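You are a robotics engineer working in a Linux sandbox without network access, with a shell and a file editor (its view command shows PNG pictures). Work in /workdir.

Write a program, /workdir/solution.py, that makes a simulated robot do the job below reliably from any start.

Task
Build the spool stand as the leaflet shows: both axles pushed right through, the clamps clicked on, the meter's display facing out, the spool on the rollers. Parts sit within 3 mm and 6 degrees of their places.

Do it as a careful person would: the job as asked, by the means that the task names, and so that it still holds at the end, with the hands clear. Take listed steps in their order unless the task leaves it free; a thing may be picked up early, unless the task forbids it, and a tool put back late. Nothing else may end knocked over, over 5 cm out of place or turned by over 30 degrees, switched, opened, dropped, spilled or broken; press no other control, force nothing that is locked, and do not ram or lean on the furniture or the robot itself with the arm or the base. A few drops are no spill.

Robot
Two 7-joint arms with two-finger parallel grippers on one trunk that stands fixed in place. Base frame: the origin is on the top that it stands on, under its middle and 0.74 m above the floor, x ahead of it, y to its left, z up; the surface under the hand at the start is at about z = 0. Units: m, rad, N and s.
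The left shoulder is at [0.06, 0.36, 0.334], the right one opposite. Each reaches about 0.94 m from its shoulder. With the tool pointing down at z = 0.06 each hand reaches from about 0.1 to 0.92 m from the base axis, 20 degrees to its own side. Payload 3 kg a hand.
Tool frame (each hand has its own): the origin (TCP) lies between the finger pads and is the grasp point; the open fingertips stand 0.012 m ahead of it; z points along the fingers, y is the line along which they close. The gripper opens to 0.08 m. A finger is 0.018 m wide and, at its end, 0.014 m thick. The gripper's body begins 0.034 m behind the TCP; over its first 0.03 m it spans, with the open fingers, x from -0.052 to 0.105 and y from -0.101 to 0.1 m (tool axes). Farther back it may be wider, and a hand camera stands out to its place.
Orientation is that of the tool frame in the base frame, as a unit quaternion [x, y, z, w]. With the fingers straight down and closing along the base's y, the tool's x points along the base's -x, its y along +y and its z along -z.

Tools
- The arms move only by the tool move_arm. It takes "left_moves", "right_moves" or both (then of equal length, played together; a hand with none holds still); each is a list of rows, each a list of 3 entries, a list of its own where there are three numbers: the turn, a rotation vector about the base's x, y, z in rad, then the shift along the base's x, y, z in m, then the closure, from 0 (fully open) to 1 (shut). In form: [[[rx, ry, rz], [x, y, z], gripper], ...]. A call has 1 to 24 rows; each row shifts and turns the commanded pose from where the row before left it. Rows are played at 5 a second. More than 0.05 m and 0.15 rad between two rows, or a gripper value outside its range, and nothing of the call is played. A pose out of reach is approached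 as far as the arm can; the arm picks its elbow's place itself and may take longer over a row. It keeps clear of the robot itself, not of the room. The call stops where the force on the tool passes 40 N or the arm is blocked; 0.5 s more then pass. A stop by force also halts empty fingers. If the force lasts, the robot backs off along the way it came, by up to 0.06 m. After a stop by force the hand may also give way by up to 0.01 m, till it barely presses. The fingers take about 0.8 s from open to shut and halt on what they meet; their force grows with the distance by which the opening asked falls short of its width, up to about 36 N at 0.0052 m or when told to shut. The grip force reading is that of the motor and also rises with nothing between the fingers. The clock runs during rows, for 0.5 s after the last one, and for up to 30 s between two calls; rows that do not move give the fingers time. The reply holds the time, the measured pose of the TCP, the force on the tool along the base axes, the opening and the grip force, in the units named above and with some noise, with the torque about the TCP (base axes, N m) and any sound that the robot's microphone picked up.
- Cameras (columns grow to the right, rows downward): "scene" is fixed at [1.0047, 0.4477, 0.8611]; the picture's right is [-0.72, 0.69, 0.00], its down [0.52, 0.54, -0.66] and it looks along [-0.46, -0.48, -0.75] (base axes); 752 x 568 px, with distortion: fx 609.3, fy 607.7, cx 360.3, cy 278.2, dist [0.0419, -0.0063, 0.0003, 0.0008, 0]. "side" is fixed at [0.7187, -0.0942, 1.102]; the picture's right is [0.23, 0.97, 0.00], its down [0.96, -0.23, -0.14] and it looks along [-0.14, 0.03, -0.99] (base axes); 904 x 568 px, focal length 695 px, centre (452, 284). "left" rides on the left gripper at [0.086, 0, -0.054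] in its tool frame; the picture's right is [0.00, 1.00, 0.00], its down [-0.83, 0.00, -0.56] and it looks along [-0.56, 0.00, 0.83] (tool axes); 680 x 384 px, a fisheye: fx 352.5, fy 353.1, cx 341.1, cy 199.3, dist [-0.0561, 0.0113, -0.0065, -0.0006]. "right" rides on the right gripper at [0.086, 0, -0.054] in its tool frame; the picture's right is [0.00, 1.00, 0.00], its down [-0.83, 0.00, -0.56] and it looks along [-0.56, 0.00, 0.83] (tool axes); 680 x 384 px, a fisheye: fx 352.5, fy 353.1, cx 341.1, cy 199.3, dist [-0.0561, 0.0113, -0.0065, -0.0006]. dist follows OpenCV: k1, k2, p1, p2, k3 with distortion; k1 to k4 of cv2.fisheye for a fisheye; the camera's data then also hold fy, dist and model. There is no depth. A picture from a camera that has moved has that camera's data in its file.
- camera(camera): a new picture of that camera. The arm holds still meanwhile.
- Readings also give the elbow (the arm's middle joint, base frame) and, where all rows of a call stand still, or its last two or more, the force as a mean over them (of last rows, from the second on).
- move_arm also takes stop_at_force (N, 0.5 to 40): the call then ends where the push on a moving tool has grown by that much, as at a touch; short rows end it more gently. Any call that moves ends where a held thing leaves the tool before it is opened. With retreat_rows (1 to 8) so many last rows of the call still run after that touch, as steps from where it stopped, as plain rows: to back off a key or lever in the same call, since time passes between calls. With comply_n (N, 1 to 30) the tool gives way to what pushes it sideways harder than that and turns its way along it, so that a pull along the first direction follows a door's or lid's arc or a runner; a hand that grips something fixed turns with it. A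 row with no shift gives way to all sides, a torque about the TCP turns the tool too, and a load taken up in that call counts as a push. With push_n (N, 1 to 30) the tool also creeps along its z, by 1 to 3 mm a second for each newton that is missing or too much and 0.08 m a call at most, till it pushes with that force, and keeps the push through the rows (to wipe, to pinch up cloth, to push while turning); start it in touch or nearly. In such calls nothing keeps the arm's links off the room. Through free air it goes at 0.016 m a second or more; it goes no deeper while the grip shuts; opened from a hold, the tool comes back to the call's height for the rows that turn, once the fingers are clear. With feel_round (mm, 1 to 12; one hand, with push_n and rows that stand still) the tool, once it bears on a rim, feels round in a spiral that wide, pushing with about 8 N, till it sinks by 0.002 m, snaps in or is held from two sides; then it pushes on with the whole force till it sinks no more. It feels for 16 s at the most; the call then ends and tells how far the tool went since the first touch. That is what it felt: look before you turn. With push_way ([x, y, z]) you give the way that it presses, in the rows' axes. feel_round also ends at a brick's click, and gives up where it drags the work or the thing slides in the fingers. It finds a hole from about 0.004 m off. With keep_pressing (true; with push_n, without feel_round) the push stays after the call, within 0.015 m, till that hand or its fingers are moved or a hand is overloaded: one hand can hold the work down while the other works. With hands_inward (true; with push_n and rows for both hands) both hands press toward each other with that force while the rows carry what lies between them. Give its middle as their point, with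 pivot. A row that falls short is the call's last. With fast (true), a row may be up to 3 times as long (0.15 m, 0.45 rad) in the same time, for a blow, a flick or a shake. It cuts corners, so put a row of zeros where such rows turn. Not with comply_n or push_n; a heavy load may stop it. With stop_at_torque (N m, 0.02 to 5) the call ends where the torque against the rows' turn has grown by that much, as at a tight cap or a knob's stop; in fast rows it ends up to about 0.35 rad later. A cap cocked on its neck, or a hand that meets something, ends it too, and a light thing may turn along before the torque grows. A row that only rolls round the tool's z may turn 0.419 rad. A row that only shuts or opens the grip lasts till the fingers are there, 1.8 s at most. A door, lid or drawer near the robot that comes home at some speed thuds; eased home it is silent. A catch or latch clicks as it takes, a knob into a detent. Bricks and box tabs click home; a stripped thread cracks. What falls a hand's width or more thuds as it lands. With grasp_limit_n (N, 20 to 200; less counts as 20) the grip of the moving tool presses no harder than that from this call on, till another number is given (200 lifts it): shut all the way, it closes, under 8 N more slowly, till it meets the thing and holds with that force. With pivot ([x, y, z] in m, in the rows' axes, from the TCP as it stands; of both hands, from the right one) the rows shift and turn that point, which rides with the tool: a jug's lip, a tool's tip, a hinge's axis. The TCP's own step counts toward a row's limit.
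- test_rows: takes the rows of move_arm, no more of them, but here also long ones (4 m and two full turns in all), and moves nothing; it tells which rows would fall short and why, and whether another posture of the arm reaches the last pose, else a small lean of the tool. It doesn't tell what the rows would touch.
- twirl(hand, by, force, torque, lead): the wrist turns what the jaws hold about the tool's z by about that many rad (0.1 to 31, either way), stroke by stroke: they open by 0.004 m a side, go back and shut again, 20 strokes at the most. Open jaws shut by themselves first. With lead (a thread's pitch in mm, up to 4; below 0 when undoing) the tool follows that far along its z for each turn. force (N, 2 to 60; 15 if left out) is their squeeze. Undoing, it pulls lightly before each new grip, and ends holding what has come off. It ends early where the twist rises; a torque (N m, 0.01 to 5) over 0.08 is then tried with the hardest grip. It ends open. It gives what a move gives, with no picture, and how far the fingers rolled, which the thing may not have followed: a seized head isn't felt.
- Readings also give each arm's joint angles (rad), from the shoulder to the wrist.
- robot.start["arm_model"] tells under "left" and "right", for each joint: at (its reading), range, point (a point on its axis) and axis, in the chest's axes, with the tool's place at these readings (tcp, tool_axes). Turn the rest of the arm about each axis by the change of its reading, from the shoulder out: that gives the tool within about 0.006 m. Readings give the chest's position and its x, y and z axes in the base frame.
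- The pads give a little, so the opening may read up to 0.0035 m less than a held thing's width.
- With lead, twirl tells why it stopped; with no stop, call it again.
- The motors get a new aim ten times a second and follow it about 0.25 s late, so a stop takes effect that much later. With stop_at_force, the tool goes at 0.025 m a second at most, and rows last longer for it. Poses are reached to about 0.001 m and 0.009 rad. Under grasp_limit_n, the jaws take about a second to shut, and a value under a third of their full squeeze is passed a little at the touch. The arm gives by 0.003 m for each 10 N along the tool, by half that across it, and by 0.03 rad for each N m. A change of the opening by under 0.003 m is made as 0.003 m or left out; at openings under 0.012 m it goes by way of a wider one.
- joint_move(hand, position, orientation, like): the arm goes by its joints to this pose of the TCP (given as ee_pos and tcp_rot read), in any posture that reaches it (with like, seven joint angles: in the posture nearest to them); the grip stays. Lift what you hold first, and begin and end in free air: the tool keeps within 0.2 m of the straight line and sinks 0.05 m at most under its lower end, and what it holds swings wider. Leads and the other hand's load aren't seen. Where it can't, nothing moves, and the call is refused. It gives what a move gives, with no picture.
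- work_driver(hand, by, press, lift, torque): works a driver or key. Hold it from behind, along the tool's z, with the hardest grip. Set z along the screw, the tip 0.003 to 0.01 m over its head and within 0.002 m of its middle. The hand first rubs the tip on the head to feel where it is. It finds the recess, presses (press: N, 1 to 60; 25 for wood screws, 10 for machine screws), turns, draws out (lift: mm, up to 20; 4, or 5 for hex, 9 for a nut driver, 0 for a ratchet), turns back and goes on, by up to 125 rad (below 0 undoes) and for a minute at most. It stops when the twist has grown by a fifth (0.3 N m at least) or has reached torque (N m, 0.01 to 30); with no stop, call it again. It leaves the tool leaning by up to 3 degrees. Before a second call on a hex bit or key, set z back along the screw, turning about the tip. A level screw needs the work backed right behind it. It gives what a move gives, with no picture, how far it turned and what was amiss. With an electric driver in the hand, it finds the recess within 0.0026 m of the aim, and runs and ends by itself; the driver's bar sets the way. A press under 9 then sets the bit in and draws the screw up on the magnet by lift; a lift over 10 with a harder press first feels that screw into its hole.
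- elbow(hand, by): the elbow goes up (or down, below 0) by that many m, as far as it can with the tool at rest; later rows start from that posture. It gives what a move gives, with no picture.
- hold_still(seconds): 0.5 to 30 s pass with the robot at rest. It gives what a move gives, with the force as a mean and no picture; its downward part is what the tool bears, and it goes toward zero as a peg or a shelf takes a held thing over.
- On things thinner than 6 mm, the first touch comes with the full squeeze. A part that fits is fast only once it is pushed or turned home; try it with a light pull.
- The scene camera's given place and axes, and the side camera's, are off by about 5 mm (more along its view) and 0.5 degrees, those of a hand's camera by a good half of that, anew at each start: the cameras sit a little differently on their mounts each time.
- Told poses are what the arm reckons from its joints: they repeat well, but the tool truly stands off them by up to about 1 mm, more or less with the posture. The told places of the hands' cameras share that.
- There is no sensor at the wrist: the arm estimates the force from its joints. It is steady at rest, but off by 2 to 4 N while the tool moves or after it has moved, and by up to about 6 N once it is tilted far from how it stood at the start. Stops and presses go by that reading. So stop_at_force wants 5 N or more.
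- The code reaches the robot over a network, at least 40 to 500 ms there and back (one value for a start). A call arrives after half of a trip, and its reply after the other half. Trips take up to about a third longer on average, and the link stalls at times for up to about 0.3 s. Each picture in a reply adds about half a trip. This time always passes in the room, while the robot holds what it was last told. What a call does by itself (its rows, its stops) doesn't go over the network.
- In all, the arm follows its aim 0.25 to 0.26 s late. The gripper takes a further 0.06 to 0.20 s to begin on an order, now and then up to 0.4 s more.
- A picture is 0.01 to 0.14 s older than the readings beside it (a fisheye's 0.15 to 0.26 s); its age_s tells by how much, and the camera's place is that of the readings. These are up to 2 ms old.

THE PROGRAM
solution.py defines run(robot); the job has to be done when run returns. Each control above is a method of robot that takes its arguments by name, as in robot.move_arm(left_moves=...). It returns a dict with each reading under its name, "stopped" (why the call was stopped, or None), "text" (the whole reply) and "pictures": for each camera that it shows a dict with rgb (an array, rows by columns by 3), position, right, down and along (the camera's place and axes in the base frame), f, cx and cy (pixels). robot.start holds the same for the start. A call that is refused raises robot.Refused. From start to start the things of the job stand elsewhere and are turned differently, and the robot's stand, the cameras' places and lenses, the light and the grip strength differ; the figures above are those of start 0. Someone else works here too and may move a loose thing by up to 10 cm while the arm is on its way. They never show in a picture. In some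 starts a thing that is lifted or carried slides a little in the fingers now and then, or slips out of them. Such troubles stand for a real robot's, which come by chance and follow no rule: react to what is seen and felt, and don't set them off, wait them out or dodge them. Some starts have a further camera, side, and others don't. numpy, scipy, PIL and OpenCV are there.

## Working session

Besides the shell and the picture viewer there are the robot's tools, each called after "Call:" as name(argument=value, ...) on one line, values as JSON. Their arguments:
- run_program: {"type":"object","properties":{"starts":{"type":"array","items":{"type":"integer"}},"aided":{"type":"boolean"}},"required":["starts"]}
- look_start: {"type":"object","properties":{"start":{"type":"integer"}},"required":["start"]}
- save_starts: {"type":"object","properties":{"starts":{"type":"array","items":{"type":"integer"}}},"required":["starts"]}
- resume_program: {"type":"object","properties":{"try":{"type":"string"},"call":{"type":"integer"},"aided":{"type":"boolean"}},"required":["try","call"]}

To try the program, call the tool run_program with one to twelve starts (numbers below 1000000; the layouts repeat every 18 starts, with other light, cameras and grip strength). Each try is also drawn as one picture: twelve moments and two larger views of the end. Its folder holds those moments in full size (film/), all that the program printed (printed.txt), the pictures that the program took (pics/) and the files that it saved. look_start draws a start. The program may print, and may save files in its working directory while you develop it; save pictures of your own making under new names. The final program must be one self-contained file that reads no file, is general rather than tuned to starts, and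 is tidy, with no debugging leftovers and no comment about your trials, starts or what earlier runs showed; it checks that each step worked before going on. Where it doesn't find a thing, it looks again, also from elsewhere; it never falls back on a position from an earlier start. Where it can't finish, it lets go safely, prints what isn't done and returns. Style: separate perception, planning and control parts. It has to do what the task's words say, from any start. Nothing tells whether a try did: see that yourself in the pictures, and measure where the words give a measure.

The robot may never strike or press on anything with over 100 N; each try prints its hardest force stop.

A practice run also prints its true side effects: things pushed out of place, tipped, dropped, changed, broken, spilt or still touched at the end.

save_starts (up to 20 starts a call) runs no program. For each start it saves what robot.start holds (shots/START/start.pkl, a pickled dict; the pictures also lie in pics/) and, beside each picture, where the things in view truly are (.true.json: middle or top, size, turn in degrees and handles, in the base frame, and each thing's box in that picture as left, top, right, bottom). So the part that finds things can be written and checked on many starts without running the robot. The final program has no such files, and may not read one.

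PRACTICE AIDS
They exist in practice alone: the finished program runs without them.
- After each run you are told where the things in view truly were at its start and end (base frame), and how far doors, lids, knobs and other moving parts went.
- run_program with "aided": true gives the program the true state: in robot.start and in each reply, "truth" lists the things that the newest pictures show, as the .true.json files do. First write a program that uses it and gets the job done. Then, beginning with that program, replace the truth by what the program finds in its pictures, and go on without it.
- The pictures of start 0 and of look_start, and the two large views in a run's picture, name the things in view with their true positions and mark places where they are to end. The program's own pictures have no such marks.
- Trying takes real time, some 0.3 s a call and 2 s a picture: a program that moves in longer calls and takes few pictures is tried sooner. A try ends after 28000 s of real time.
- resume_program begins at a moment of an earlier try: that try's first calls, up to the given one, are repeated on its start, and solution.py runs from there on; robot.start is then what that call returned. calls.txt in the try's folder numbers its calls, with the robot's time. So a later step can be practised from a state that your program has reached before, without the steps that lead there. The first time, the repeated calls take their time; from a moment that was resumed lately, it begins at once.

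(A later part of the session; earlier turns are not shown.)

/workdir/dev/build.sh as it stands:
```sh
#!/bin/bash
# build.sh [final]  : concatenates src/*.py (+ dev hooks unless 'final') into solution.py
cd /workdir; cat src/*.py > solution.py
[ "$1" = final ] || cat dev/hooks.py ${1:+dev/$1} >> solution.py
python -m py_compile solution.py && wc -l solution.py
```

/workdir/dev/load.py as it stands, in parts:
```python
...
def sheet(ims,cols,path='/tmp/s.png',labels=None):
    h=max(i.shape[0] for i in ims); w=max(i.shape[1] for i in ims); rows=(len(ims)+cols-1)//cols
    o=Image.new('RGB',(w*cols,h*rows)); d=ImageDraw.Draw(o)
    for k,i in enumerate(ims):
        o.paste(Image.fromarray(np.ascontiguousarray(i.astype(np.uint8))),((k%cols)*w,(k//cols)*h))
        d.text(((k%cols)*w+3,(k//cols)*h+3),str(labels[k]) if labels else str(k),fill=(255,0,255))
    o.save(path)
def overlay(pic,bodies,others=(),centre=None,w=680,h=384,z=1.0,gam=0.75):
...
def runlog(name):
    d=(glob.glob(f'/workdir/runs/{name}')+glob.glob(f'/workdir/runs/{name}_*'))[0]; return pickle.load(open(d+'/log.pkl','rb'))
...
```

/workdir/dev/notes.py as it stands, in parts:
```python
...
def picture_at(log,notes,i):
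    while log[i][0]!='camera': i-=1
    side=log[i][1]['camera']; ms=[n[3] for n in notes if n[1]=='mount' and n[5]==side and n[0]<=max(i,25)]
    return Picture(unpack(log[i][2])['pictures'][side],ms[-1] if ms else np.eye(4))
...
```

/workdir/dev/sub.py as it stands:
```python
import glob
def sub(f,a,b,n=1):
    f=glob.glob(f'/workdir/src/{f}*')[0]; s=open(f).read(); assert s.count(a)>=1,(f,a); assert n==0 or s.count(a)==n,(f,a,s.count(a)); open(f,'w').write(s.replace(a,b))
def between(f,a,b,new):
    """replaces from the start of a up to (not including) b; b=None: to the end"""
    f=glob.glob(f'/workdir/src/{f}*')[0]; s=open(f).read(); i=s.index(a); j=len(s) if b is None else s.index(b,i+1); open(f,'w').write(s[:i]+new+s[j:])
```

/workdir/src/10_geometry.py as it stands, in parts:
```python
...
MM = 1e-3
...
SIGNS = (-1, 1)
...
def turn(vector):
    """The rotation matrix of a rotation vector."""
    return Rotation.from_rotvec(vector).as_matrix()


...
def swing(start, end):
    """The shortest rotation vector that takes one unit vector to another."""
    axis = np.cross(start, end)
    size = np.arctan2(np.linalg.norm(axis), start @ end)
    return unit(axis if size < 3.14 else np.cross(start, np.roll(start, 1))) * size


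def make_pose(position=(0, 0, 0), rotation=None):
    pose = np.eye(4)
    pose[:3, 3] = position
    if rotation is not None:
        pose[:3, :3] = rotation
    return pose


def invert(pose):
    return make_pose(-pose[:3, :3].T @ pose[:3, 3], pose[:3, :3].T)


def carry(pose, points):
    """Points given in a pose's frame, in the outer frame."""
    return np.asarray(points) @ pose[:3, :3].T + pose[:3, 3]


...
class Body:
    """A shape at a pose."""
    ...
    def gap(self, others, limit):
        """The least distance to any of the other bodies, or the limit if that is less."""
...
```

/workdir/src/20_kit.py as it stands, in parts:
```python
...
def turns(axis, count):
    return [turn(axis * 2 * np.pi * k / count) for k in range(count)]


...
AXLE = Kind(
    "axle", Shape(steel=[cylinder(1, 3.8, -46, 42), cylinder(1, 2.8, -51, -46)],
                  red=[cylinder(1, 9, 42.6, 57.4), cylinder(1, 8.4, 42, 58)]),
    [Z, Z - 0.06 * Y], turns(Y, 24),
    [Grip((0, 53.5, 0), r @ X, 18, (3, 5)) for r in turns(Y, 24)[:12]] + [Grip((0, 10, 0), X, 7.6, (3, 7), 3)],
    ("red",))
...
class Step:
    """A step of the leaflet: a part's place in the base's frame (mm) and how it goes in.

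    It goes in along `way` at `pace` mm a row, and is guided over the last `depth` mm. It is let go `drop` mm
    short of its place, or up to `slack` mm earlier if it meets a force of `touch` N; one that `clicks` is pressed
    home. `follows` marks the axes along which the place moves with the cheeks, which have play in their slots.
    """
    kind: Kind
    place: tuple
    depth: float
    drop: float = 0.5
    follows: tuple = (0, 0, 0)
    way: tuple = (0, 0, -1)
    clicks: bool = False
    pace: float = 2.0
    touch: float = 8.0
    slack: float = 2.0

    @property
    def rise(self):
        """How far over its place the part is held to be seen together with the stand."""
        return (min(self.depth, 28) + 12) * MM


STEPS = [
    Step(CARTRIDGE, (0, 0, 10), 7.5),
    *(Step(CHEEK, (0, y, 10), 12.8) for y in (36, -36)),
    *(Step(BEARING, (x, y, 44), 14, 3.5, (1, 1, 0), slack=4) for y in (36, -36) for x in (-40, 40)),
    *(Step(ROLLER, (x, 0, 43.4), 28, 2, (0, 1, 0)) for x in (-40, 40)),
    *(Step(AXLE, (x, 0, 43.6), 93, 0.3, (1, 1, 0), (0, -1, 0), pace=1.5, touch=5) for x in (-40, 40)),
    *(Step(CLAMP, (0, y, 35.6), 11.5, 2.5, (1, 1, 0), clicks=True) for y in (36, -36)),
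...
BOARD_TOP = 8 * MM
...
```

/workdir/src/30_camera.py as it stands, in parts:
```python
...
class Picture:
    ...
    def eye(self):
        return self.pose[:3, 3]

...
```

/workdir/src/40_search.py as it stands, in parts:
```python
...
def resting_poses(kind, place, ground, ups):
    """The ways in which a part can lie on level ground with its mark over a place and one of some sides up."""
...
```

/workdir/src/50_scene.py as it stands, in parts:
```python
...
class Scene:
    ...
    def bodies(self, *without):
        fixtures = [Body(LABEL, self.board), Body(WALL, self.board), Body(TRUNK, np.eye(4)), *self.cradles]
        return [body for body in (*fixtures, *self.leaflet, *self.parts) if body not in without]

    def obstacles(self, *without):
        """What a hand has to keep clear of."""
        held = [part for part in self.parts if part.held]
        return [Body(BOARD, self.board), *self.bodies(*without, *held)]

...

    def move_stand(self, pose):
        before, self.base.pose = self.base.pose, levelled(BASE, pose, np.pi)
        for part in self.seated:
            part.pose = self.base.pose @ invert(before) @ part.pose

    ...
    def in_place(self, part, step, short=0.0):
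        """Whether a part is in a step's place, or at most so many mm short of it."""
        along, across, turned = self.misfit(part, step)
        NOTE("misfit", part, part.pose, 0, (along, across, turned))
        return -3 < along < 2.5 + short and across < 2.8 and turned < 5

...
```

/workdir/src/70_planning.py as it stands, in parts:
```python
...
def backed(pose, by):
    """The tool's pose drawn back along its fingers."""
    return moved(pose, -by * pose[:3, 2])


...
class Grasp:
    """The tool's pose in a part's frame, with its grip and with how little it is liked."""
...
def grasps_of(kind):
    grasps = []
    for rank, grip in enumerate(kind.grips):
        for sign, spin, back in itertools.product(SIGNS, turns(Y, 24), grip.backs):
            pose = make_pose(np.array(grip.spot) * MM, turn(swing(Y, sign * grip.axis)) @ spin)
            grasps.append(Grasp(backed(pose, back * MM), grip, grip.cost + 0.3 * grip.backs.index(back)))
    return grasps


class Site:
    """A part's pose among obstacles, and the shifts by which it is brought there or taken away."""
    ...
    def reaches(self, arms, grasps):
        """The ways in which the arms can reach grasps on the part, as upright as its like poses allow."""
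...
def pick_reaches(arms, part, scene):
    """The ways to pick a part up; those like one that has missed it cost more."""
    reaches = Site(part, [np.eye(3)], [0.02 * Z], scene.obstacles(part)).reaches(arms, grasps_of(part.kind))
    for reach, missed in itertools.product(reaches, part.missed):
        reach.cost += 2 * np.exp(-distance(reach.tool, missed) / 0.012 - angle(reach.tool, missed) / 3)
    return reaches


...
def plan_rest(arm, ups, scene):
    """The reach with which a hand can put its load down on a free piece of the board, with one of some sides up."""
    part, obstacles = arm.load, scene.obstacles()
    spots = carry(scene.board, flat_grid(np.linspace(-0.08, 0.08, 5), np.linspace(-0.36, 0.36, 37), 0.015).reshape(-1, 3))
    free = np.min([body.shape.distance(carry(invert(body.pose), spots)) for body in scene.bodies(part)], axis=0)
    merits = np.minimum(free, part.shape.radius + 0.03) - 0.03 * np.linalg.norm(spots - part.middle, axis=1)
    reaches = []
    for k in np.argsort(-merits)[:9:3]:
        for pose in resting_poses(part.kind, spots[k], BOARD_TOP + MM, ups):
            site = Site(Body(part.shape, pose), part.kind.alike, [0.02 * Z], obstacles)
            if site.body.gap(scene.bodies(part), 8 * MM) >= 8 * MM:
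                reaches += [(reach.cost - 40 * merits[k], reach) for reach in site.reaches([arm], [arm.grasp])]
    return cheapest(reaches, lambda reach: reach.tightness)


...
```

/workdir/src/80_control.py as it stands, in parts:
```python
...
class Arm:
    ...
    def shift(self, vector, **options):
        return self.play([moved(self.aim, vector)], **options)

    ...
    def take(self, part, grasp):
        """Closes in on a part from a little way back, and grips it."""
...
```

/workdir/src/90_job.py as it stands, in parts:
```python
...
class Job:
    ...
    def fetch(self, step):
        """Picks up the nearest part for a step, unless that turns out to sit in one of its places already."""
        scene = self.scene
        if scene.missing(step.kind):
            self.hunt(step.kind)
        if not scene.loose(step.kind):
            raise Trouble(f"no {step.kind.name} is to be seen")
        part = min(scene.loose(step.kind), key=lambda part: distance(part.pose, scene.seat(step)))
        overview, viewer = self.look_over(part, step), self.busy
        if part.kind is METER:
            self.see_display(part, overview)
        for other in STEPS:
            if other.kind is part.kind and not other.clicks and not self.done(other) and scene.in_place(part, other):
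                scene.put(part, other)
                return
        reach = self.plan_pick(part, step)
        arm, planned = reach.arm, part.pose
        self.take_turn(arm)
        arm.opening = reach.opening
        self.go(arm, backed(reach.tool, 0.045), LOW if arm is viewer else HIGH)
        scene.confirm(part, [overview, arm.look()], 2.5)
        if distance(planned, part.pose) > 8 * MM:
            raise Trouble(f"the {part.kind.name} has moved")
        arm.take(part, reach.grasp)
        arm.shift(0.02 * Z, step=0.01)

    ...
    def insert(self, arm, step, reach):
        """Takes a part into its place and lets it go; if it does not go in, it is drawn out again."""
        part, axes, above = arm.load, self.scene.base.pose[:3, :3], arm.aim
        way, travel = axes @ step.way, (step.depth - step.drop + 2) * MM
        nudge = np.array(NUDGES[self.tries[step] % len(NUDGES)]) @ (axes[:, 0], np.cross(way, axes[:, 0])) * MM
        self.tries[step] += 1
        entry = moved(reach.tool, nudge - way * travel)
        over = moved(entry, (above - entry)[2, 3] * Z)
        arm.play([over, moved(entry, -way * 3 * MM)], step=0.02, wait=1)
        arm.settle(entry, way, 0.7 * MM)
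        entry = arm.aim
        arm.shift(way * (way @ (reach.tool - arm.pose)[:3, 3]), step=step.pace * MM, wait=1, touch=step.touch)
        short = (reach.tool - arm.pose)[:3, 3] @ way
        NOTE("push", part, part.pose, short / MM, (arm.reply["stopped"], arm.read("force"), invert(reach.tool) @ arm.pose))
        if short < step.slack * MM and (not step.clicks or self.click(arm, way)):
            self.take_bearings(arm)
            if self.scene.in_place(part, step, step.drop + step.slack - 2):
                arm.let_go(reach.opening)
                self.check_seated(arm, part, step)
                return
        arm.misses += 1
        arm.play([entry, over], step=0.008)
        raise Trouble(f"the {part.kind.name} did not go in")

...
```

```bash
cd /workdir; export OMP_NUM_THREADS=1; python - <<'E'
import sys; sys.path.insert(0,'dev')
from sub import *
sub('20','''    It goes in along `way` at `pace` mm a row, and is guided over the last `depth` mm. It is let go `drop` mm
    short of its place, or up to `slack` mm earlier if it meets a force of `touch` N; one that `clicks` is pressed
    home. `follows` marks the axes along which the place moves with the cheeks, which have play in their slots.
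''','''    It goes in along `way` at `pace` mm a row, and is guided over the last `depth` mm. It is let go `drop` mm
    short of its place, or up to `slack` mm earlier if it meets a force of `touch` N; one that has to bear on a stop
    is pushed up to `beyond` mm further, and one that `clicks` is pressed home. `follows` marks the axes along which
    the place moves with the cheeks, which have play in their slots.
''')
sub('20','''    slack: float = 2.0
''','''    slack: float = 2.0
    beyond: float = 0.0
''')
sub('20','pace=1.5, touch=5)','pace=1.5, touch=5, beyond=2)')
sub('90','''arm.shift(way * (way @ (reach.tool - arm.pose)[:3, 3]), step=step.pace * MM, wait=1, touch=step.touch)''',
'''push = way @ (reach.tool - arm.pose)[:3, 3] + step.beyond * MM
        arm.shift(push * way, step=step.pace * MM, wait=1, touch=step.touch)''')
sub('50','return -3 < along < 2.5 + short','return -3 - step.beyond < along < 2.5 + short')
sub('50','''    def move_stand(self, pose):''','''    def way_out(self, part):
        """The shift that frees a loose part: upward, but an axle whose tip is in the stand is drawn out."""
        for seat in (self.seat(step) for step in STEPS if step.kind is part.kind is AXLE):
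            x, y, z = carry(invert(seat) @ part.pose, AXLE.shape.low * Y) / MM
            if np.hypot(x, z) < 7 and -60 < y < 44:
                return seat[:3, 1] * (50 - y) * MM
        return 0.02 * Z

    def move_stand(self, pose):''')
sub('70','''    reaches = Site(part, [np.eye(3)], [0.02 * Z], scene.obstacles(part)).reaches(arms, grasps_of(part.kind))''',
'''    reaches = Site(part, [np.eye(3)], [scene.way_out(part)], scene.obstacles(part)).reaches(arms, grasps_of(part.kind))''')
sub('90','''        arm.take(part, reach.grasp)
        arm.shift(0.02 * Z, step=0.01)''','''        way_out = scene.way_out(part)
        arm.take(part, reach.grasp)
        arm.shift(way_out, step=0.008)''')
sub('70','''    grasps = []
    for rank, grip in enumerate(kind.grips):
        for sign, spin, back in itertools.product(SIGNS, turns(Y, 24), grip.backs):
            pose = make_pose(np.array(grip.spot) * MM, turn(swing(Y, sign * grip.axis)) @ spin)
            grasps.append(Grasp(backed(pose, back * MM), grip, grip.cost + 0.3 * grip.backs.index(back)))
    return grasps''','''    """All grasps on a kind of part; those that hold its bulk out of the camera's sight cost more."""
    grasps = []
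    for grip in kind.grips:
        for sign, spin, back in itertools.product(SIGNS, turns(Y, 24), grip.backs):
            pose = make_pose(np.array(grip.spot) * MM, turn(swing(Y, sign * grip.axis)) @ spin)
            unseen = max(0.0, -carry(invert(pose), kind.shape.middle)[0] - 15 * MM)
            grasps.append(Grasp(backed(pose, back * MM), grip, grip.cost + 0.3 * grip.backs.index(back) + 100 * unseen))
    return grasps''')
sub('70','''    for k in np.argsort(-merits)[:9:3]:
        for pose in resting_poses(part.kind, spots[k], BOARD_TOP + MM, ups):
            site = Site(Body(part.shape, pose), part.kind.alike, [0.02 * Z], obstacles)
            if site.body.gap(scene.bodies(part), 8 * MM) >= 8 * MM:
                reaches += [(reach.cost - 40 * merits[k], reach) for reach in site.reaches([arm], [arm.grasp])]''',
'''    for k, fall in itertools.product(np.argsort(-merits)[:9:3], (1, 5)):
        for pose in resting_poses(part.kind, spots[k], BOARD_TOP + fall * MM, ups):
            site = Site(Body(part.shape, pose), part.kind.alike, [0.02 * Z], obstacles)
            if site.body.gap(scene.bodies(part), 8 * MM) >= 8 * MM:
                reaches += [(reach.cost + fall - 40 * merits[k], reach) for reach in site.reaches([arm], [arm.grasp])]''')
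E
cat dev/t_plan.py; python dev/t_plan.py 0 11 16 2>&1 | cut -c1-220
```

```text
import sys; sys.path.insert(0,'/workdir/dev')
import load; from load import *
def scene_of(n):
    R=Replay(f'015_start{n}'); job=Job(R); s=job.scene
    for k,p in pickle.load(open(f'/tmp/parts{n}.pkl','rb')):
        if k=='board': s.board=p
        elif k=='leaflet': s.leaflet=[Body(LEAFLET,p)]
        else: s.parts.append(Part(KIND[k].shape,p,KIND[k]))
    return job,s
def desc(r,kind): return f"{r.arm.side[0]} grip{[i for i,g in enumerate(kind.grips) if g is r.grasp.grip][0]} tilt{tilt(r.tool)/DEG:.0f} yaw{np.arctan2(-r.tool[1,0],-r.tool[0,0])/DEG:.0f} open{r.opening:.0f} c{r.cost:.1f}"
def plan(job,s,part,step):
    t=time.time(); k=step.kind
    picks=pick_reaches(job.arms,part,s); seats=seat_site(part,step,s).reaches(job.arms,grasps_of(k)); t1=time.time()
    r=plan_direct(picks,seats); out=''
    if r:
        a=r.arm; a.load,a.grasp=part,r.grasp; q=plan_seat(a,step,s); a.load=None
        out=desc(r,k)+' -> '+(desc(q,k) if q else 'NONE')
    else:
        try: r,q,m=plan_handover(picks,seats,k.shape,s); out='HAND '+desc(r,k)+' -> '+desc(q,k)+f' at {m[:3,3]} tilts {tilt(m@r.grasp.pose)/DEG:.0f} {tilt(m@q.grasp.pose)/DEG:.0f}'
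        except Trouble as e: out='FAIL'
    print(k.name,len(picks),len(seats),'%.1f %.1f'%(t1-t,time.time()-t1),out)
if __name__=='__main__':
  for n in sys.argv[1:]:
    job,s=scene_of(n); print('==',n)
    for step in STEPS:
        part=s.loose(step.kind)[0]; b=s.bedded(part.kind,part.pose); print('  ' if b is not None else 'NB',end=''); part.pose=part.pose if b is None else b; plan(job,s,part,step)
        part.pose=s.seat(step); part.step=step
== 0
  cartridge 132 144 0.3 0.1 l grip0 tilt0 yaw-0 open54 c0.6 -> l grip0 tilt0 yaw-0 open54 c1.8
  cheek 80 212 0.3 0.0 r grip1 tilt0 yaw-0 open30 c0.9 -> r grip1 tilt0 yaw-0 open30 c1.4
  cheek 102 214 0.2 0.0 r grip1 tilt0 yaw0 open30 c0.4 -> r grip1 tilt0 yaw-0 open30 c1.4
  bearing 104 4608 0.3 0.1 r grip0 tilt0 yaw-1 open25 c0.8 -> r grip0 tilt0 yaw-0 open25 c1.0
  bearing 148 4536 0.3 0.1 r grip0 tilt0 yaw-3 open25 c0.5 -> r grip0 tilt0 yaw-0 open25 c1.0
  bearing 107 3072 0.3 0.1 r grip0 tilt0 yaw-0 open25 c0.7 -> r grip0 tilt0 yaw-0 open25 c1.0
  bearing 132 4416 0.3 0.1 r grip0 tilt0 yaw0 open25 c0.5 -> r grip0 tilt0 yaw-0 open25 c1.0
  roller 83 4032 0.3 0.3 r grip1 tilt15 yaw90 open34 c2.4 -> r grip1 tilt15 yaw90 open42 c1.9
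  roller 126 4032 0.3 0.2 r grip0 tilt0 yaw89 open42 c1.7 -> r grip0 tilt15 yaw90 open42 c1.8
  axle 236 3648 0.6 0.4 l grip0 tilt0 yaw89 open36 c1.3 -> l grip0 tilt15 yaw90 open36 c3.4
  axle 166 3456 0.6 1.5 r grip0 tilt15 yaw89 open36 c4.8 -> r grip0 tilt15 yaw90 open28 c2.9
  clamp 55 156 0.2 0.1 r grip0 tilt0 yaw-0 open30 c1.2 -> r grip0 tilt0 yaw-0 open30 c1.1
  clamp 34 162 0.2 0.1 r grip0 tilt0 yaw-0 open30 c1.2 -> r grip0 tilt0 yaw-0 open30 c1.1
  guide 308 434 0.5 0.1 l grip0 tilt0 yaw-89 open30 c0.4 -> l grip0 tilt0 yaw-90 open30 c0.7
  meter 80 40 0.3 0.1 l grip1 tilt15 yaw34 open66 c0.7 -> l grip1 tilt15 yaw-0 open66 c2.3
  spool 23 576 0.1 0.0 l grip0 tilt15 yaw-0 open70 c0.6 -> l grip0 tilt0 yaw-0 open70 c0.1
== 11
  cartridge 106 144 0.3 0.1 r grip0 tilt0 yaw-1 open54 c0.6 -> r grip0 tilt0 yaw-0 open54 c1.9
  cheek 92 216 0.3 0.0 r grip1 tilt0 yaw-0 open30 c0.9 -> r grip1 tilt0 yaw-0 open30 c1.4
  cheek 92 206 0.3 0.0 r grip1 tilt0 yaw-0 open30 c0.4 -> r grip1 tilt0 yaw-0 open30 c1.4
  bearing 118 4608 0.3 0.1 r grip0 tilt0 yaw-4 open25 c0.6 -> r grip0 tilt0 yaw-0 open25 c1.0
  bearing 96 4560 0.3 0.1 r grip0 tilt0 yaw1 open25 c0.5 -> r grip0 tilt0 yaw-0 open25 c1.0
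  bearing 86 3072 0.3 0.1 r grip0 tilt0 yaw-2 open25 c0.8 -> r grip0 tilt0 yaw-0 open25 c1.0
  bearing 81 3912 0.3 0.1 r grip0 tilt0 yaw-1 open25 c0.7 -> r grip0 tilt0 yaw-0 open25 c1.0
  roller 79 4032 0.3 0.3 r grip0 tilt0 yaw90 open42 c1.9 -> r grip0 tilt15 yaw90 open42 c2.0
  roller 130 3984 0.3 0.2 r grip0 tilt0 yaw91 open42 c1.9 -> r grip0 tilt15 yaw90 open42 c1.8
  axle 274 3648 0.5 0.1 r grip0 tilt0 yaw91 open36 c1.1 -> r grip0 tilt0 yaw90 open36 c2.2
  axle 194 3648 0.5 0.5 r grip0 tilt15 yaw89 open36 c3.5 -> r grip0 tilt15 yaw90 open28 c2.9
  clamp 50 160 0.1 0.1 r grip0 tilt0 yaw-0 open30 c0.9 -> r grip0 tilt0 yaw-0 open30 c1.1
  clamp 34 154 0.1 0.1 r grip0 tilt0 yaw-0 open30 c1.1 -> r grip0 tilt0 yaw-0 open30 c1.1
  guide 282 448 0.4 0.1 r grip0 tilt0 yaw90 open30 c0.8 -> r grip0 tilt0 yaw90 open30 c0.8
  meter 115 38 0.2 0.2 l grip1 tilt0 yaw-54 open66 c0.5 -> l grip1 tilt0 yaw180 open66 c3.1
  spool 29 576 0.1 0.0 l grip0 tilt15 yaw0 open70 c0.5 -> l grip0 tilt0 yaw-0 open70 c0.2
== 16
  cartridge 136 138 0.2 0.1 r grip0 tilt0 yaw44 open54 c0.6 -> r grip0 tilt0 yaw45 open54 c1.8
  cheek 92 202 0.3 0.0 r grip1 tilt0 yaw45 open30 c1.1 -> r grip1 tilt0 yaw45 open30 c1.3
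  cheek 82 194 0.3 0.0 r grip1 tilt0 yaw125 open30 c0.6 -> r grip1 tilt0 yaw45 open30 c1.3
  bearing 148 3864 0.3 0.1 r grip0 tilt0 yaw47 open25 c0.5 -> r grip0 tilt0 yaw45 open25 c1.0
  bearing 116 3840 0.3 0.1 r grip0 tilt0 yaw43 open25 c0.7 -> r grip0 tilt0 yaw45 open25 c0.9
  bearing 166 3072 0.3 0.1 r grip0 tilt0 yaw44 open25 c0.5 -> r grip0 tilt0 yaw45 open25 c0.9
  bearing 124 4512 0.3 0.1 r grip0 tilt0 yaw45 open25 c0.7 -> r grip0 tilt0 yaw45 open25 c0.9
  roller 78 4032 0.3 0.4 r grip1 tilt15 yaw135 open34 c2.0 -> r grip1 tilt15 yaw135 open42 c2.0
  roller 137 3984 0.3 0.2 r grip0 tilt0 yaw135 open42 c1.5 -> r grip0 tilt15 yaw135 open42 c1.8
  axle 272 2874 0.5 0.1 r grip0 tilt0 yaw134 open36 c2.1 -> r grip0 tilt0 yaw135 open36 c2.2
  axle 204 2876 0.5 1.4 l grip0 tilt15 yaw134 open36 c5.3 -> l grip0 tilt15 yaw135 open28 c3.6
  clamp 54 156 0.1 0.1 r grip0 tilt0 yaw45 open30 c0.5 -> r grip0 tilt0 yaw45 open30 c1.0
  clamp 54 144 0.1 0.1 r grip0 tilt0 yaw45 open30 c0.5 -> r grip0 tilt0 yaw45 open30 c1.0
  guide 253 364 0.4 0.1 l grip0 tilt0 yaw-47 open30 c0.5 -> l grip0 tilt0 yaw-45 open30 c0.7
  meter 178 46 0.3 1.4 HAND r grip4 tilt0 yaw49 open42 c3.7 -> l grip1 tilt30 yaw-135 open66 c2.6 at [ 0.57 -0.17  0.15] tilts 76 76
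  spool 12 576 0.1 0.0 r grip0 tilt15 yaw45 open70 c1.7 -> r grip0 tilt0 yaw45 open70 c0.2
```

```bash
cd /workdir; dev/build.sh
```

```text
1955 solution.py
```

Call:
run_program(starts=[0,3], aided=true)

```text
start 0: the program ran to its end; ended at 733 s after 324 calls; force stops 0; side effects: none; picture: runs/023_start0/film.png
truly, at the start (base frame, m): side cheek middle [0.55, -0.405, 0.027], turned 90.0 degrees; side cheek middle [0.55, -0.343, 0.027], turned 90.0 degrees; red bearing middle [0.589, -0.265, 0.019], turned 0.0 degrees; red bearing middle [0.589, -0.205, 0.019], turned 0.0 degrees; red bearing middle [0.519, -0.265, 0.019], turned 0.0 degrees; red bearing middle [0.519, -0.205, 0.019], turned 0.0 degrees; flanged roller middle [0.429, -0.235, 0.026], turned 0.0 degrees; knobbed axle middle [0.594, 0.222, 0.021], turned 0.0 degrees; flanged roller middle [0.359, -0.235, 0.026], turned 0.0 degrees; knobbed axle middle [0.534, 0.222, 0.021], turned 0.0 degrees; desiccant cartridge middle [0.57, -0.135, 0.022], turned 90.0 degrees; humidity meter middle [0.553, 0.408, 0.024], turned 125.0 degrees; filament guide middle [0.42, -0.135, 0.048], turned 90.0 degrees; sample spool middle [0.41, 0.32, 0.08], turned -142.0 degrees; bearing clamp middle [0.395, -0.405, 0.022], turned 90.0 degrees; bearing clamp middle [0.395, -0.343, 0.022], turned 90.0 degrees
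truly, at the end (base frame, m): side cheek middle [0.5, -0.046, 0.037], turned 90.0 degrees; side cheek middle [0.5, 0.026, 0.037], turned 90.0 degrees; red bearing middle [0.539, -0.046, 0.052], turned 0.0 degrees; red bearing middle [0.539, 0.026, 0.052], turned 0.0 degrees; red bearing middle [0.459, -0.046, 0.052], turned 0.0 degrees; red bearing middle [0.459, 0.026, 0.052], turned -180.0 degrees; flanged roller middle [0.459, -0.011, 0.051], turned 0.0 degrees; knobbed axle middle [0.594, 0.221, 0.021], turned 0.0 degrees; flanged roller middle [0.539, -0.011, 0.051], turned 0.0 degrees; knobbed axle middle [0.458, 0.108, 0.015], turned 39.0 degrees; desiccant cartridge middle [0.5, -0.01, 0.032], turned 90.0 degrees; humidity meter middle [0.553, 0.408, 0.024], turned 124.0 degrees; filament guide middle [0.42, -0.135, 0.048], turned 90.0 degrees; sample spool middle [0.41, 0.32, 0.08], turned -54.0 degrees; bearing clamp middle [0.395, -0.405, 0.022], turned 90.0 degrees; bearing clamp middle [0.395, -0.343, 0.022], turned 90.0 degrees
bearing: the bearing slipped out of the hand
axle: the axle did not go in
axle: the axle did not go in
axle: the axle did not go in
axle: the axle did not go in
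axle: the axle did not go in
axle: the axle did not go in
axle: there is no way to take hold of it
axle: there is no way to take hold of it
Stopped: the axle could not be put in. Not done: axle, axle, clamp, clamp, guide, meter, spool
calls 324 pics 72 cpu 79

start 3: the program ran to its end; ended at 702 s after 392 calls; force stops 0; side effects: none; picture: runs/023_start3/film.png
truly, at the start (base frame, m): side cheek middle [0.55, -0.405, 0.027], turned 90.0 degrees; side cheek middle [0.55, -0.343, 0.027], turned 90.0 degrees; red bearing middle [0.589, -0.265, 0.019], turned 0.0 degrees; red bearing middle [0.589, -0.205, 0.019], turned 0.0 degrees; red bearing middle [0.519, -0.265, 0.019], turned 0.0 degrees; red bearing middle [0.519, -0.205, 0.019], turned 0.0 degrees; flanged roller middle [0.429, -0.235, 0.026], turned 0.0 degrees; knobbed axle middle [0.594, 0.222, 0.021], turned 0.0 degrees; flanged roller middle [0.359, -0.235, 0.026], turned 0.0 degrees; knobbed axle middle [0.534, 0.222, 0.021], turned 0.0 degrees; desiccant cartridge middle [0.57, -0.135, 0.022], turned 90.0 degrees; humidity meter middle [0.612, 0.458, 0.007], turned -136.0 degrees; filament guide middle [0.42, -0.135, 0.048], turned 90.0 degrees; sample spool middle [0.41, 0.32, 0.08], turned -134.0 degrees; bearing clamp middle [0.395, -0.405, 0.022], turned 90.0 degrees; bearing clamp middle [0.395, -0.343, 0.022], turned 90.0 degrees
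truly, at the end (base frame, m): side cheek middle [0.5, -0.046, 0.037], turned 90.0 degrees; side cheek middle [0.5, 0.026, 0.037], turned 90.0 degrees; red bearing middle [0.539, -0.046, 0.052], turned 0.0 degrees; red bearing middle [0.539, 0.026, 0.052], turned 0.0 degrees; red bearing middle [0.459, -0.047, 0.052], turned 0.0 degrees; red bearing middle [0.459, 0.026, 0.052], turned 0.0 degrees; flanged roller middle [0.459, -0.01, 0.051], turned 0.0 degrees; knobbed axle middle [0.539, -0.006, 0.051], turned 0.0 degrees; flanged roller middle [0.539, -0.01, 0.051], turned 0.0 degrees; knobbed axle middle [0.459, -0.006, 0.051], turned 0.0 degrees; desiccant cartridge middle [0.5, -0.01, 0.032], turned 90.0 degrees; humidity meter middle [0.612, 0.458, 0.007], turned -136.0 degrees; filament guide middle [0.415, -0.01, 0.058], turned 90.0 degrees; sample spool middle [0.41, 0.32, 0.08], turned -143.0 degrees; bearing clamp middle [0.5, -0.046, 0.058], turned 90.0 degrees; bearing clamp middle [0.5, 0.026, 0.058], turned 90.0 degrees
axle: the axle is not where it was
meter: there is no way to take hold of it
meter: there is no way to take hold of it
meter: there is no way to take hold of it
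meter: there is no way to take hold of it
meter: there is no way to take hold of it
meter: there is no way to take hold of it
meter: there is no way to take hold of it
meter: there is no way to take hold of it
meter: there is no way to take hold of it
meter: there is no way to take hold of it
meter: there is no way to take hold of it
meter: there is no way to take hold of it
meter: there is no way to take hold of it
meter: there is no way to take hold of it
Stopped: the meter could not be put in. Not done: meter, spool
calls 392 pics 100 cpu 107
```

```bash
cd /workdir; export OMP_NUM_THREADS=1; python dev/notes.py 023_start0 200:330 push held trouble misfit confirm stand | cut -c1-210; python dev/inhand.py axle 023_start0 023_start3
```

```text
203 push roller  0.30 (None [1.3 0.3 1.6] [ 0.2  0.2 -0.4 -0.1  0.2 -0.2]) 
204 stand base [500.7 -11.2  10.4  -0.2  -0.1  -0.2] 0.69 0 
204 held roller  0 [459.8 -11.5  54.4  -0.3 -14.9  -0.1] err [-0.3  0.8  0.1]
204 misfit roller  0 (0.36 1.18 0.24) 
207 stand base [500.1 -11.3   8.8   0.2  -0.2  -0.3] 0.80 0 
207 misfit roller  0 (-0.56 1.50 0.30) 
211 confirm roller  0.77 (0.87 True) err [-0.2  0.2  0.1]
211 misfit roller  0 (-26.07 287.54 0.25) 
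213 confirm roller  0.82 (0.93 True) err [-0.3 -0.6 -0.1]
221 stand base [500.5 -10.9   8.7   0.3  -0.1  -0.2] 0.74 0 
221 held roller  0 [542.  -13.   93.6  -0.2  -0.1 180. ] err [ 0.1 -1.   1.2]
225 push roller  -0.27 (None [-1.8  0.1  0.5] [-0.2  0.3  0.4  0.1  0.1 -0.2]) 
226 stand base [499.7 -11.   10.5  -0.1  -0.1  -0.2] 0.67 0 
226 held roller  0 [ 540.1  -10.9   53.8    0.2   -0.1 -180. ] err [-0.2  0.3  0.7]
226 misfit roller  0 (-0.16 0.50 0.23) 
229 stand base [500.1 -10.9   9.1   0.3   0.   -0.3] 0.78 0 
229 misfit roller  0 (-0.89 1.07 0.10) 
232 confirm axle  0.85 (0.82 True) err [-0.  -2.3 -0. ]
232 misfit axle  0 (227.39 79.42 0.40) 
232 misfit axle  0 (227.39 32.59 0.40) 
234 confirm axle  0.85 (1.05 True) err [ 0.4 -1.   0. ]
243 stand base [499.7 -11.9   8.8   0.1  -0.1  -0.3] 0.71 0 
243 held axle  0 [462.4 -11.3  91.8   0.1  -0.1  -0.3] err [-0.1 -1.9  1.5]
251 confirm axle  0.85 (1.07 False) err [ 0.4 -2.5  0.1]
251 misfit axle  0 (135.70 44.12 62.09) 
251 misfit axle  0 (135.70 68.26 62.09) 
253 confirm axle  0.79 (1.04 False) err [ 0.3 -1.8 -0.5]
261 stand base [500.  -11.8   9.2  -0.   -0.1  -0.3] 0.79 0 
261 held axle  0 [461.9 -11.6  90.9   0.1   0.2   0. ] err [-0.2 -3.5  3.2]
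265 push axle  50.89 (stopped in row 10 (right hand): the force on the tool change [-0.1  1.1 -0.6] [-50.9  -0.1   0.1  -0.   -0.   -0.3]) 
266 trouble   0 the axle did not go in 
268 stand base [499.9 -11.9   9.2  -0.   -0.1  -0.3] 0.78 0 
268 held axle  0 [459.2 -11.5  92.3   0.    0.   -0.4] err [-0.4 -4.2  3.8]
272 push axle  48.57 (stopped in row 12 (right hand): the force on the tool change [0.9 0.5 0.6] [-48.6  -1.7   0.1  -0.    0.3   0.1]) 
273 trouble   0 the axle did not go in 
275 stand base [499.8 -11.9   9.3  -0.   -0.1  -0.3] 0.75 0 
275 held axle  0 [459.3 -11.6  92.2   0.4   0.1  -0.4] err [-0.3 -5.4  3.3]
278 push axle  52.10 (stopped in row 9 (right hand): the force on the tool changed [-1.   0.4 -0.2] [-52.1   0.5  -0.   -0.   -0.4   0. ]) 
279 trouble   0 the axle did not go in 
286 confirm axle  0.78 (1.05 True) err [ 0.2 -3.   2. ]
286 misfit axle  0 (144.56 42.61 69.73) 
286 misfit axle  0 (144.56 67.36 69.73) 
288 confirm axle  0.76 (1.08 False) err [ 0.6 -1.4  0.1]
295 stand base [500.  -11.8   8.9  -0.1  -0.1  -0.3] 0.80 0 
295 held axle  0 [458.5  -9.6  94.3   0.3  -0.2  -0.3] err [-0.6 -3.2  3. ]
298 push axle  89.53 (stopped in row 9 (right hand): the force on the tool changed [ 0.3  1.  -0.2] [-89.5   0.5   0.3   0.2  -0.    0. ]) 
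299 trouble   0 the axle did not go in 
301 stand base [499.7 -12.    9.3   0.   -0.1  -0.3] 0.80 0 
301 held axle  0 [460.2 -11.7  92.3   0.   -0.2  -0.3] err [-0.4 -0.8  2.6]
303 push axle  91.80 (stopped in row 7 (right hand): the force on the tool changed [ 0.7  1.7 -0.6] [-91.8  -0.2  -0.5  -0.1  -0.5  -0.1]) 
304 trouble   0 the axle did not go in 
306 stand base [499.9 -12.1   9.3  -0.   -0.1  -0.3] 0.76 0 
306 held axle  0 [459.8 -11.4  92.8  -0.4  -0.1  -0.5] err [ 0.  -0.7  2.6]
309 push axle  92.23 (stopped in row 6 (right hand): the force on the tool changed [0.3 1.2 0.4] [-92.2   0.3   2.1  -0.    0.    0.2]) 
310 trouble   0 the axle did not go in 
317 confirm axle  0.77 (1.06 False) err [ 2.7  2.  -5. ]
317 misfit axle  0 (118.64 42.91 21.12) 
317 misfit axle  0 (118.64 89.40 21.12) 
317 trouble   0 there is no way to take hold of it 
321 confirm axle  0.73 (0.83 False) err [-2.6 -1.1 -4.6]
321 misfit axle  0 (115.54 42.70 21.01) 
321 misfit axle  0 (115.54 93.85 21.01) 
321 trouble   0 there is no way to take hold of it 
23_start0 243 axle x.y -1 before [ 0.4 -0.8 -0.1] 89.9 after [-0.1 -1.9  1.5] 90.7 true 90 h 0 0.84 0.84 0.87 0.87
23_start0 261 axle x.y -1 before [-0.1 -1.1 -0.1] 89.9 after [-0.2 -3.5  3.2] 90.1 true 90 h 0 0.71 0.70 0.82 0.82
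23_start0 268 axle x.y -1 before [ 0.2 -3.   2.3] 90.0 after [-0.4 -4.2  3.8] 90.3 true 92 h 0 0.70 0.69 0.80 0.80
23_start0 275 axle x.y -1 before [ 0.3 -5.1  2.2] 89.6 after [-0.3 -5.4  3.3] 89.9 true 92 h 0 0.69 0.70 0.81 0.81
23_start0 295 axle x.y -1 before [-0.5 -1.1  0.3] 89.7 after [-0.6 -3.2  3. ] 90.0 true 90 h 0 0.71 0.72 0.80 0.80
23_start0 301 axle x.y -1 before [ 0.2 -3.2  5.3] 90.0 after [-0.4 -0.8  2.6] 90.1 true 88 h 0 0.81 0.82 0.79 0.78
23_start0 306 axle x.y -1 before [ 0.8 -0.9  2.8] 90.4 after [ 0.  -0.7  2.6] 90.6 true 88 h 0 0.82 0.81 0.80 0.80
23_start3 224 axle x.y -1 before [-0.9 -0.9  0.3] 90.2 after [-0.7 -2.5  1.7] 91.1 true 90 h 0 0.83 0.82 0.85 0.85
23_start3 256 axle x.y -1 before [ 0.3 -0.1 -3.8] 90.0 after [-0.2 -0.4  3.2] 97.3 true 94 h 2 0.52 0.63 0.80 0.81
23_start3 258 axle x.y -1 before [-0.1 -1.2  3.3] 90.1 after [-0.6 -1.2  3.3] 90.0 true 87 h 0 0.81 0.81 0.81 0.81
23_start3 265 axle x.y -1 before [ 0.2 -1.   0.1] 89.8 after [-0.2 -0.5  0.3] 89.8 true 89 h 1 1.00 1.00 1.00 1.00
23_start3 282 axle x.y -1 before [-0.4 -0.5 -0.1] 90.1 after [-1.  -0.5  0.7] 90.5 true 90 h 0 0.80 0.84 0.84 0.85
23_start3 290 axle x.y -1 before [-0.6 -0.1  1. ] 89.8 after [-1.  -0.2  0.9] 89.8 true 90 h 0 0.73 0.82 0.91 0.97
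```

```bash
cd /workdir; export OMP_NUM_THREADS=1; python - <<'E'
import sys; sys.path.insert(0,'dev')
from load import *
from notes import picture_at
ims=[];labs=[]
for run,i in (('023_start0',243),('023_start0',261),('023_start0',301),('023_start3',256)):
    log,notes=runlog(run); pic=picture_at(log,notes,i)
    n=[n for n in notes if n[0]==i and n[1]=='held'][0]
    for pose,l in ((n[5],'before'),(n[3],'fit')):
        ims.append(overlay(pic,[Body(AXLE.shape,pose)],centre=(340,192),z=2.0,w=230,h=768)); labs.append(f'{i} {l}')
sheet(ims,8,labels=labs)
E
```

```text
(no output)
```

View /tmp/s.png

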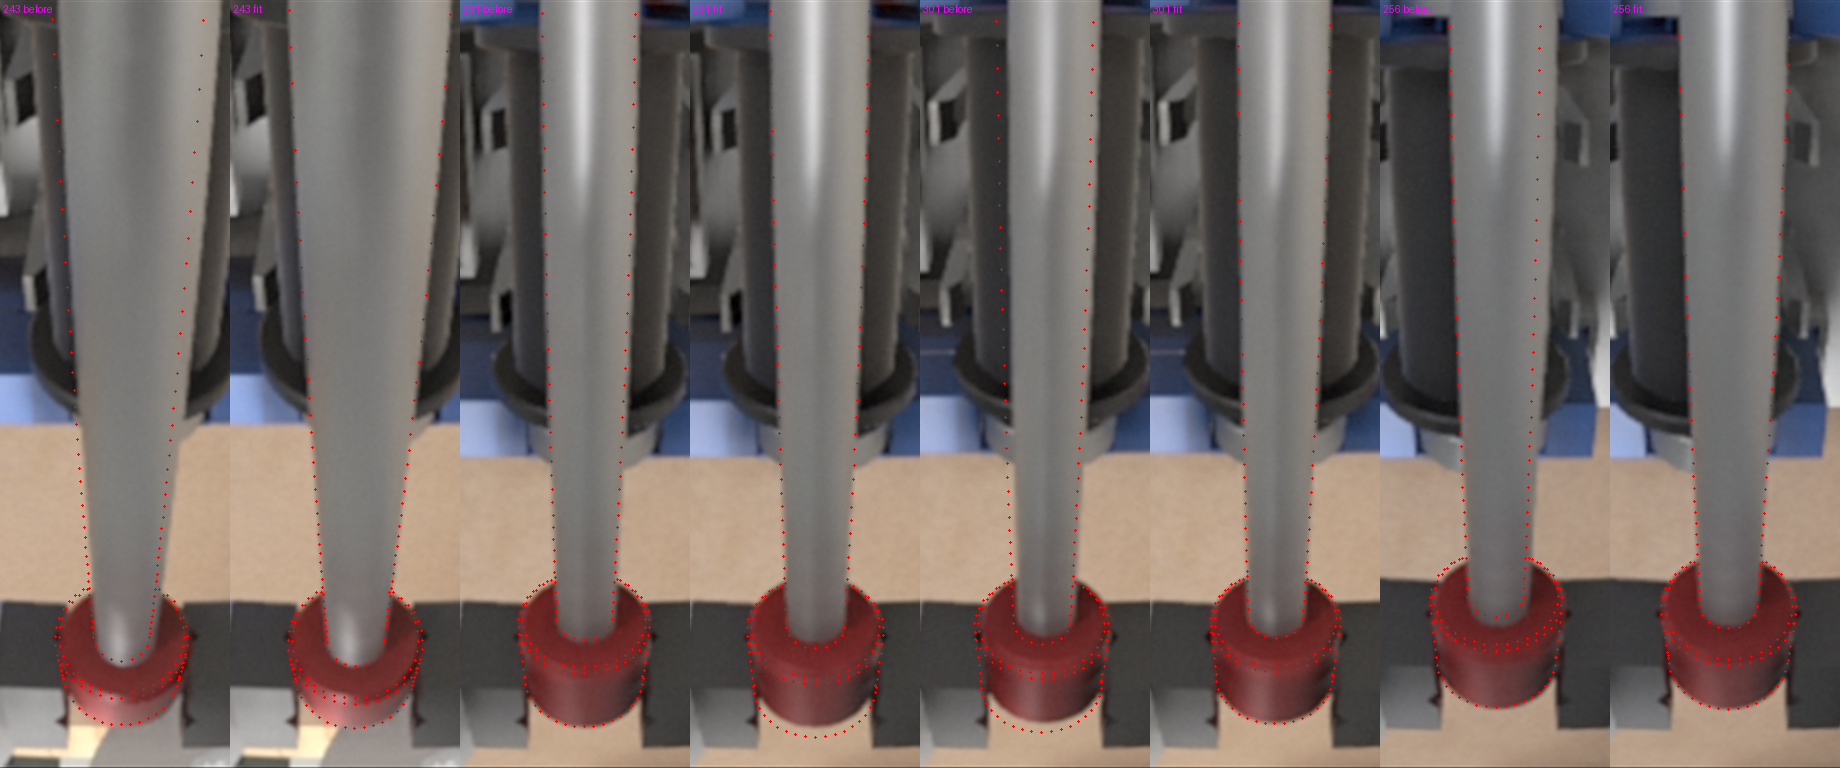

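```bash
cd /workdir; export OMP_NUM_THREADS=1; for r in 3.9 4.0; do sed -i -E "s/cylinder\(1, [0-9.]+, -46, 42\)/cylinder(1, $r, -46, 42)/" src/20_kit.py; echo r=$r; python dev/inhand.py axle 023_start0 023_start3 | cut -c1-150; done; python dev/notes.py 023_start3 360:400 confirm display trouble | head -12| cut -c1-200; python dev/notes.py 023_start0 -p 317,321
```

```text
r=3.9
23_start0 243 axle x.y -1 before [ 0.4 -0.8 -0.1] 89.9 after [-0.1 -1.1  0.9] 90.4 true 90 h 0 0.88 0.88 0.88 0.89
23_start0 261 axle x.y -1 before [-0.1 -1.1 -0.1] 89.9 after [-0.2 -0.9  0.6] 90.4 true 90 h 0 0.83 0.85 0.81 0.82
23_start0 268 axle x.y -1 before [ 0.2 -3.   2.3] 90.0 after [-0.4 -3.1  2.9] 90.2 true 92 h 0 0.69 0.70 0.80 0.80
23_start0 275 axle x.y -1 before [ 0.3 -5.1  2.2] 89.6 after [-0.3 -4.4  2.5] 89.8 true 92 h 0 0.68 0.69 0.80 0.80
23_start0 295 axle x.y -1 before [-0.5 -1.1  0.3] 89.7 after [-0.6 -0.6  0.3] 90.3 true 90 h 0 0.82 0.81 0.82 0.82
23_start0 301 axle x.y -1 before [ 0.2 -3.2  5.3] 90.0 after [-0.5 -0.2  1.9] 89.8 true 88 h 0 0.80 0.81 0.81 0.81
23_start0 306 axle x.y -1 before [ 0.8 -0.9  2.8] 90.4 after [-0.  -0.1  1.8] 90.3 true 88 h 0 0.81 0.81 0.81 0.81
23_start3 224 axle x.y -1 before [-0.9 -0.9  0.3] 90.2 after [-0.7 -1.7  1. ] 90.8 true 90 h 0 0.88 0.86 0.86 0.86
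23_start3 256 axle x.y -1 before [ 0.3 -0.1 -3.8] 90.0 after [-0.2 -0.1  2.2] 96.3 true 94 h 2 0.53 0.67 0.81 0.81
23_start3 258 axle x.y -1 before [-0.1 -1.2  3.3] 90.1 after [-0.6 -0.6  2.6] 89.7 true 87 h 0 0.82 0.82 0.81 0.81
23_start3 265 axle x.y -1 before [ 0.2 -1.   0.1] 89.8 after [-0.2 -0.8  0.4] 89.8 true 89 h 0 1.00 1.00 1.00 1.00
23_start3 282 axle x.y -1 before [-0.4 -0.5 -0.1] 90.1 after [-0.9 -0.5  0.6] 90.4 true 90 h 0 0.85 0.87 0.86 0.84
23_start3 290 axle x.y -1 before [-0.6 -0.1  1. ] 89.8 after [-1.  -0.2  0.9] 89.8 true 90 h 0 0.73 0.82 0.91 0.97
r=4.0
23_start0 243 axle x.y -1 before [ 0.4 -0.8 -0.1] 89.9 after [-0.1 -0.3  0.3] 90.0 true 90 h 0 0.89 0.88 0.88 0.88
23_start0 261 axle x.y -1 before [-0.1 -1.1 -0.1] 89.9 after [-0.2 -0.3 -0.1] 90.1 true 90 h 0 0.82 0.83 0.83 0.83
23_start0 268 axle x.y -1 before [ 0.2 -3.   2.3] 90.0 after [-0.4 -0.6  0.3] 90.6 true 92 h 0 0.81 0.83 0.83 0.84
23_start0 275 axle x.y -1 before [ 0.3 -5.1  2.2] 89.6 after [-0.3 -2.9  0.8] 89.7 true 92 h 0 0.69 0.82 0.83 0.82
23_start0 295 axle x.y -1 before [-0.5 -1.1  0.3] 89.7 after [-0.7  0.  -0.4] 90.0 true 90 h 0 0.82 0.82 0.85 0.85
23_start0 301 axle x.y -1 before [ 0.2 -3.2  5.3] 90.0 after [-0.5  0.4  1.2] 89.5 true 88 h 0 0.82 0.82 0.84 0.84
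23_start0 306 axle x.y -1 before [ 0.8 -0.9  2.8] 90.4 after [-0.   0.6  1.1] 90.0 true 88 h 0 0.79 0.81 0.84 0.83
23_start3 224 axle x.y -1 before [-0.9 -0.9  0.3] 90.2 after [-0.7 -1.   0.5] 90.4 true 90 h 0 0.91 0.90 0.91 0.91
23_start3 256 axle x.y -1 before [ 0.3 -0.1 -3.8] 90.0 after [ 0.1  0.9 -3.8] 90.1 true 94 h 0 0.60 0.68 0.84 0.83
23_start3 258 axle x.y -1 before [-0.1 -1.2  3.3] 90.1 after [-0.6  0.   2.1] 89.4 true 87 h 0 0.80 0.83 0.84 0.84
23_start3 265 axle x.y -1 before [ 0.2 -1.   0.1] 89.8 after [-0.2 -0.8  0.4] 89.8 true 89 h 0 1.00 1.00 1.00 1.00
23_start3 282 axle x.y -1 before [-0.4 -0.5 -0.1] 90.1 after [-0.8 -0.3  0.1] 90.2 true 90 h 0 0.86 0.86 0.86 0.86
23_start3 290 axle x.y -1 before [-0.6 -0.1  1. ] 89.8 after [-1.  -0.2  0.9] 89.8 true 90 h 0 0.73 0.82 0.91 0.97
363 confirm meter  1.00 (0.79 False) err [-0.5 -0.4  2.5]
363 display meter  0.01 (0.00 0.01 0.00 0.00) err [-0.5 -0.4  2.5]
363 trouble   0 there is no way to take hold of it 
365 confirm meter  1.00 (0.72 False) err [-0.9 -0.3  2.5]
365 display meter  0.01 (0.00 0.01 0.00 -0.01) err [-0.9 -0.3  2.5]
365 trouble   0 there is no way to take hold of it 
367 confirm meter  1.00 (0.76 False) err [-0.8 -0.3  2.5]
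367 display meter  0.00 (0.00 0.00 0.00 -0.01) err [-0.8 -0.3  2.5]
367 trouble   0 there is no way to take hold of it 
369 confirm meter  0.99 (0.76 False) err [-0.8 -0.2  2.2]
369 display meter  0.00 (0.00 0.00 0.00 -0.01) err [-0.8 -0.2  2.2]
369 trouble   0 there is no way to take hold of it 
```

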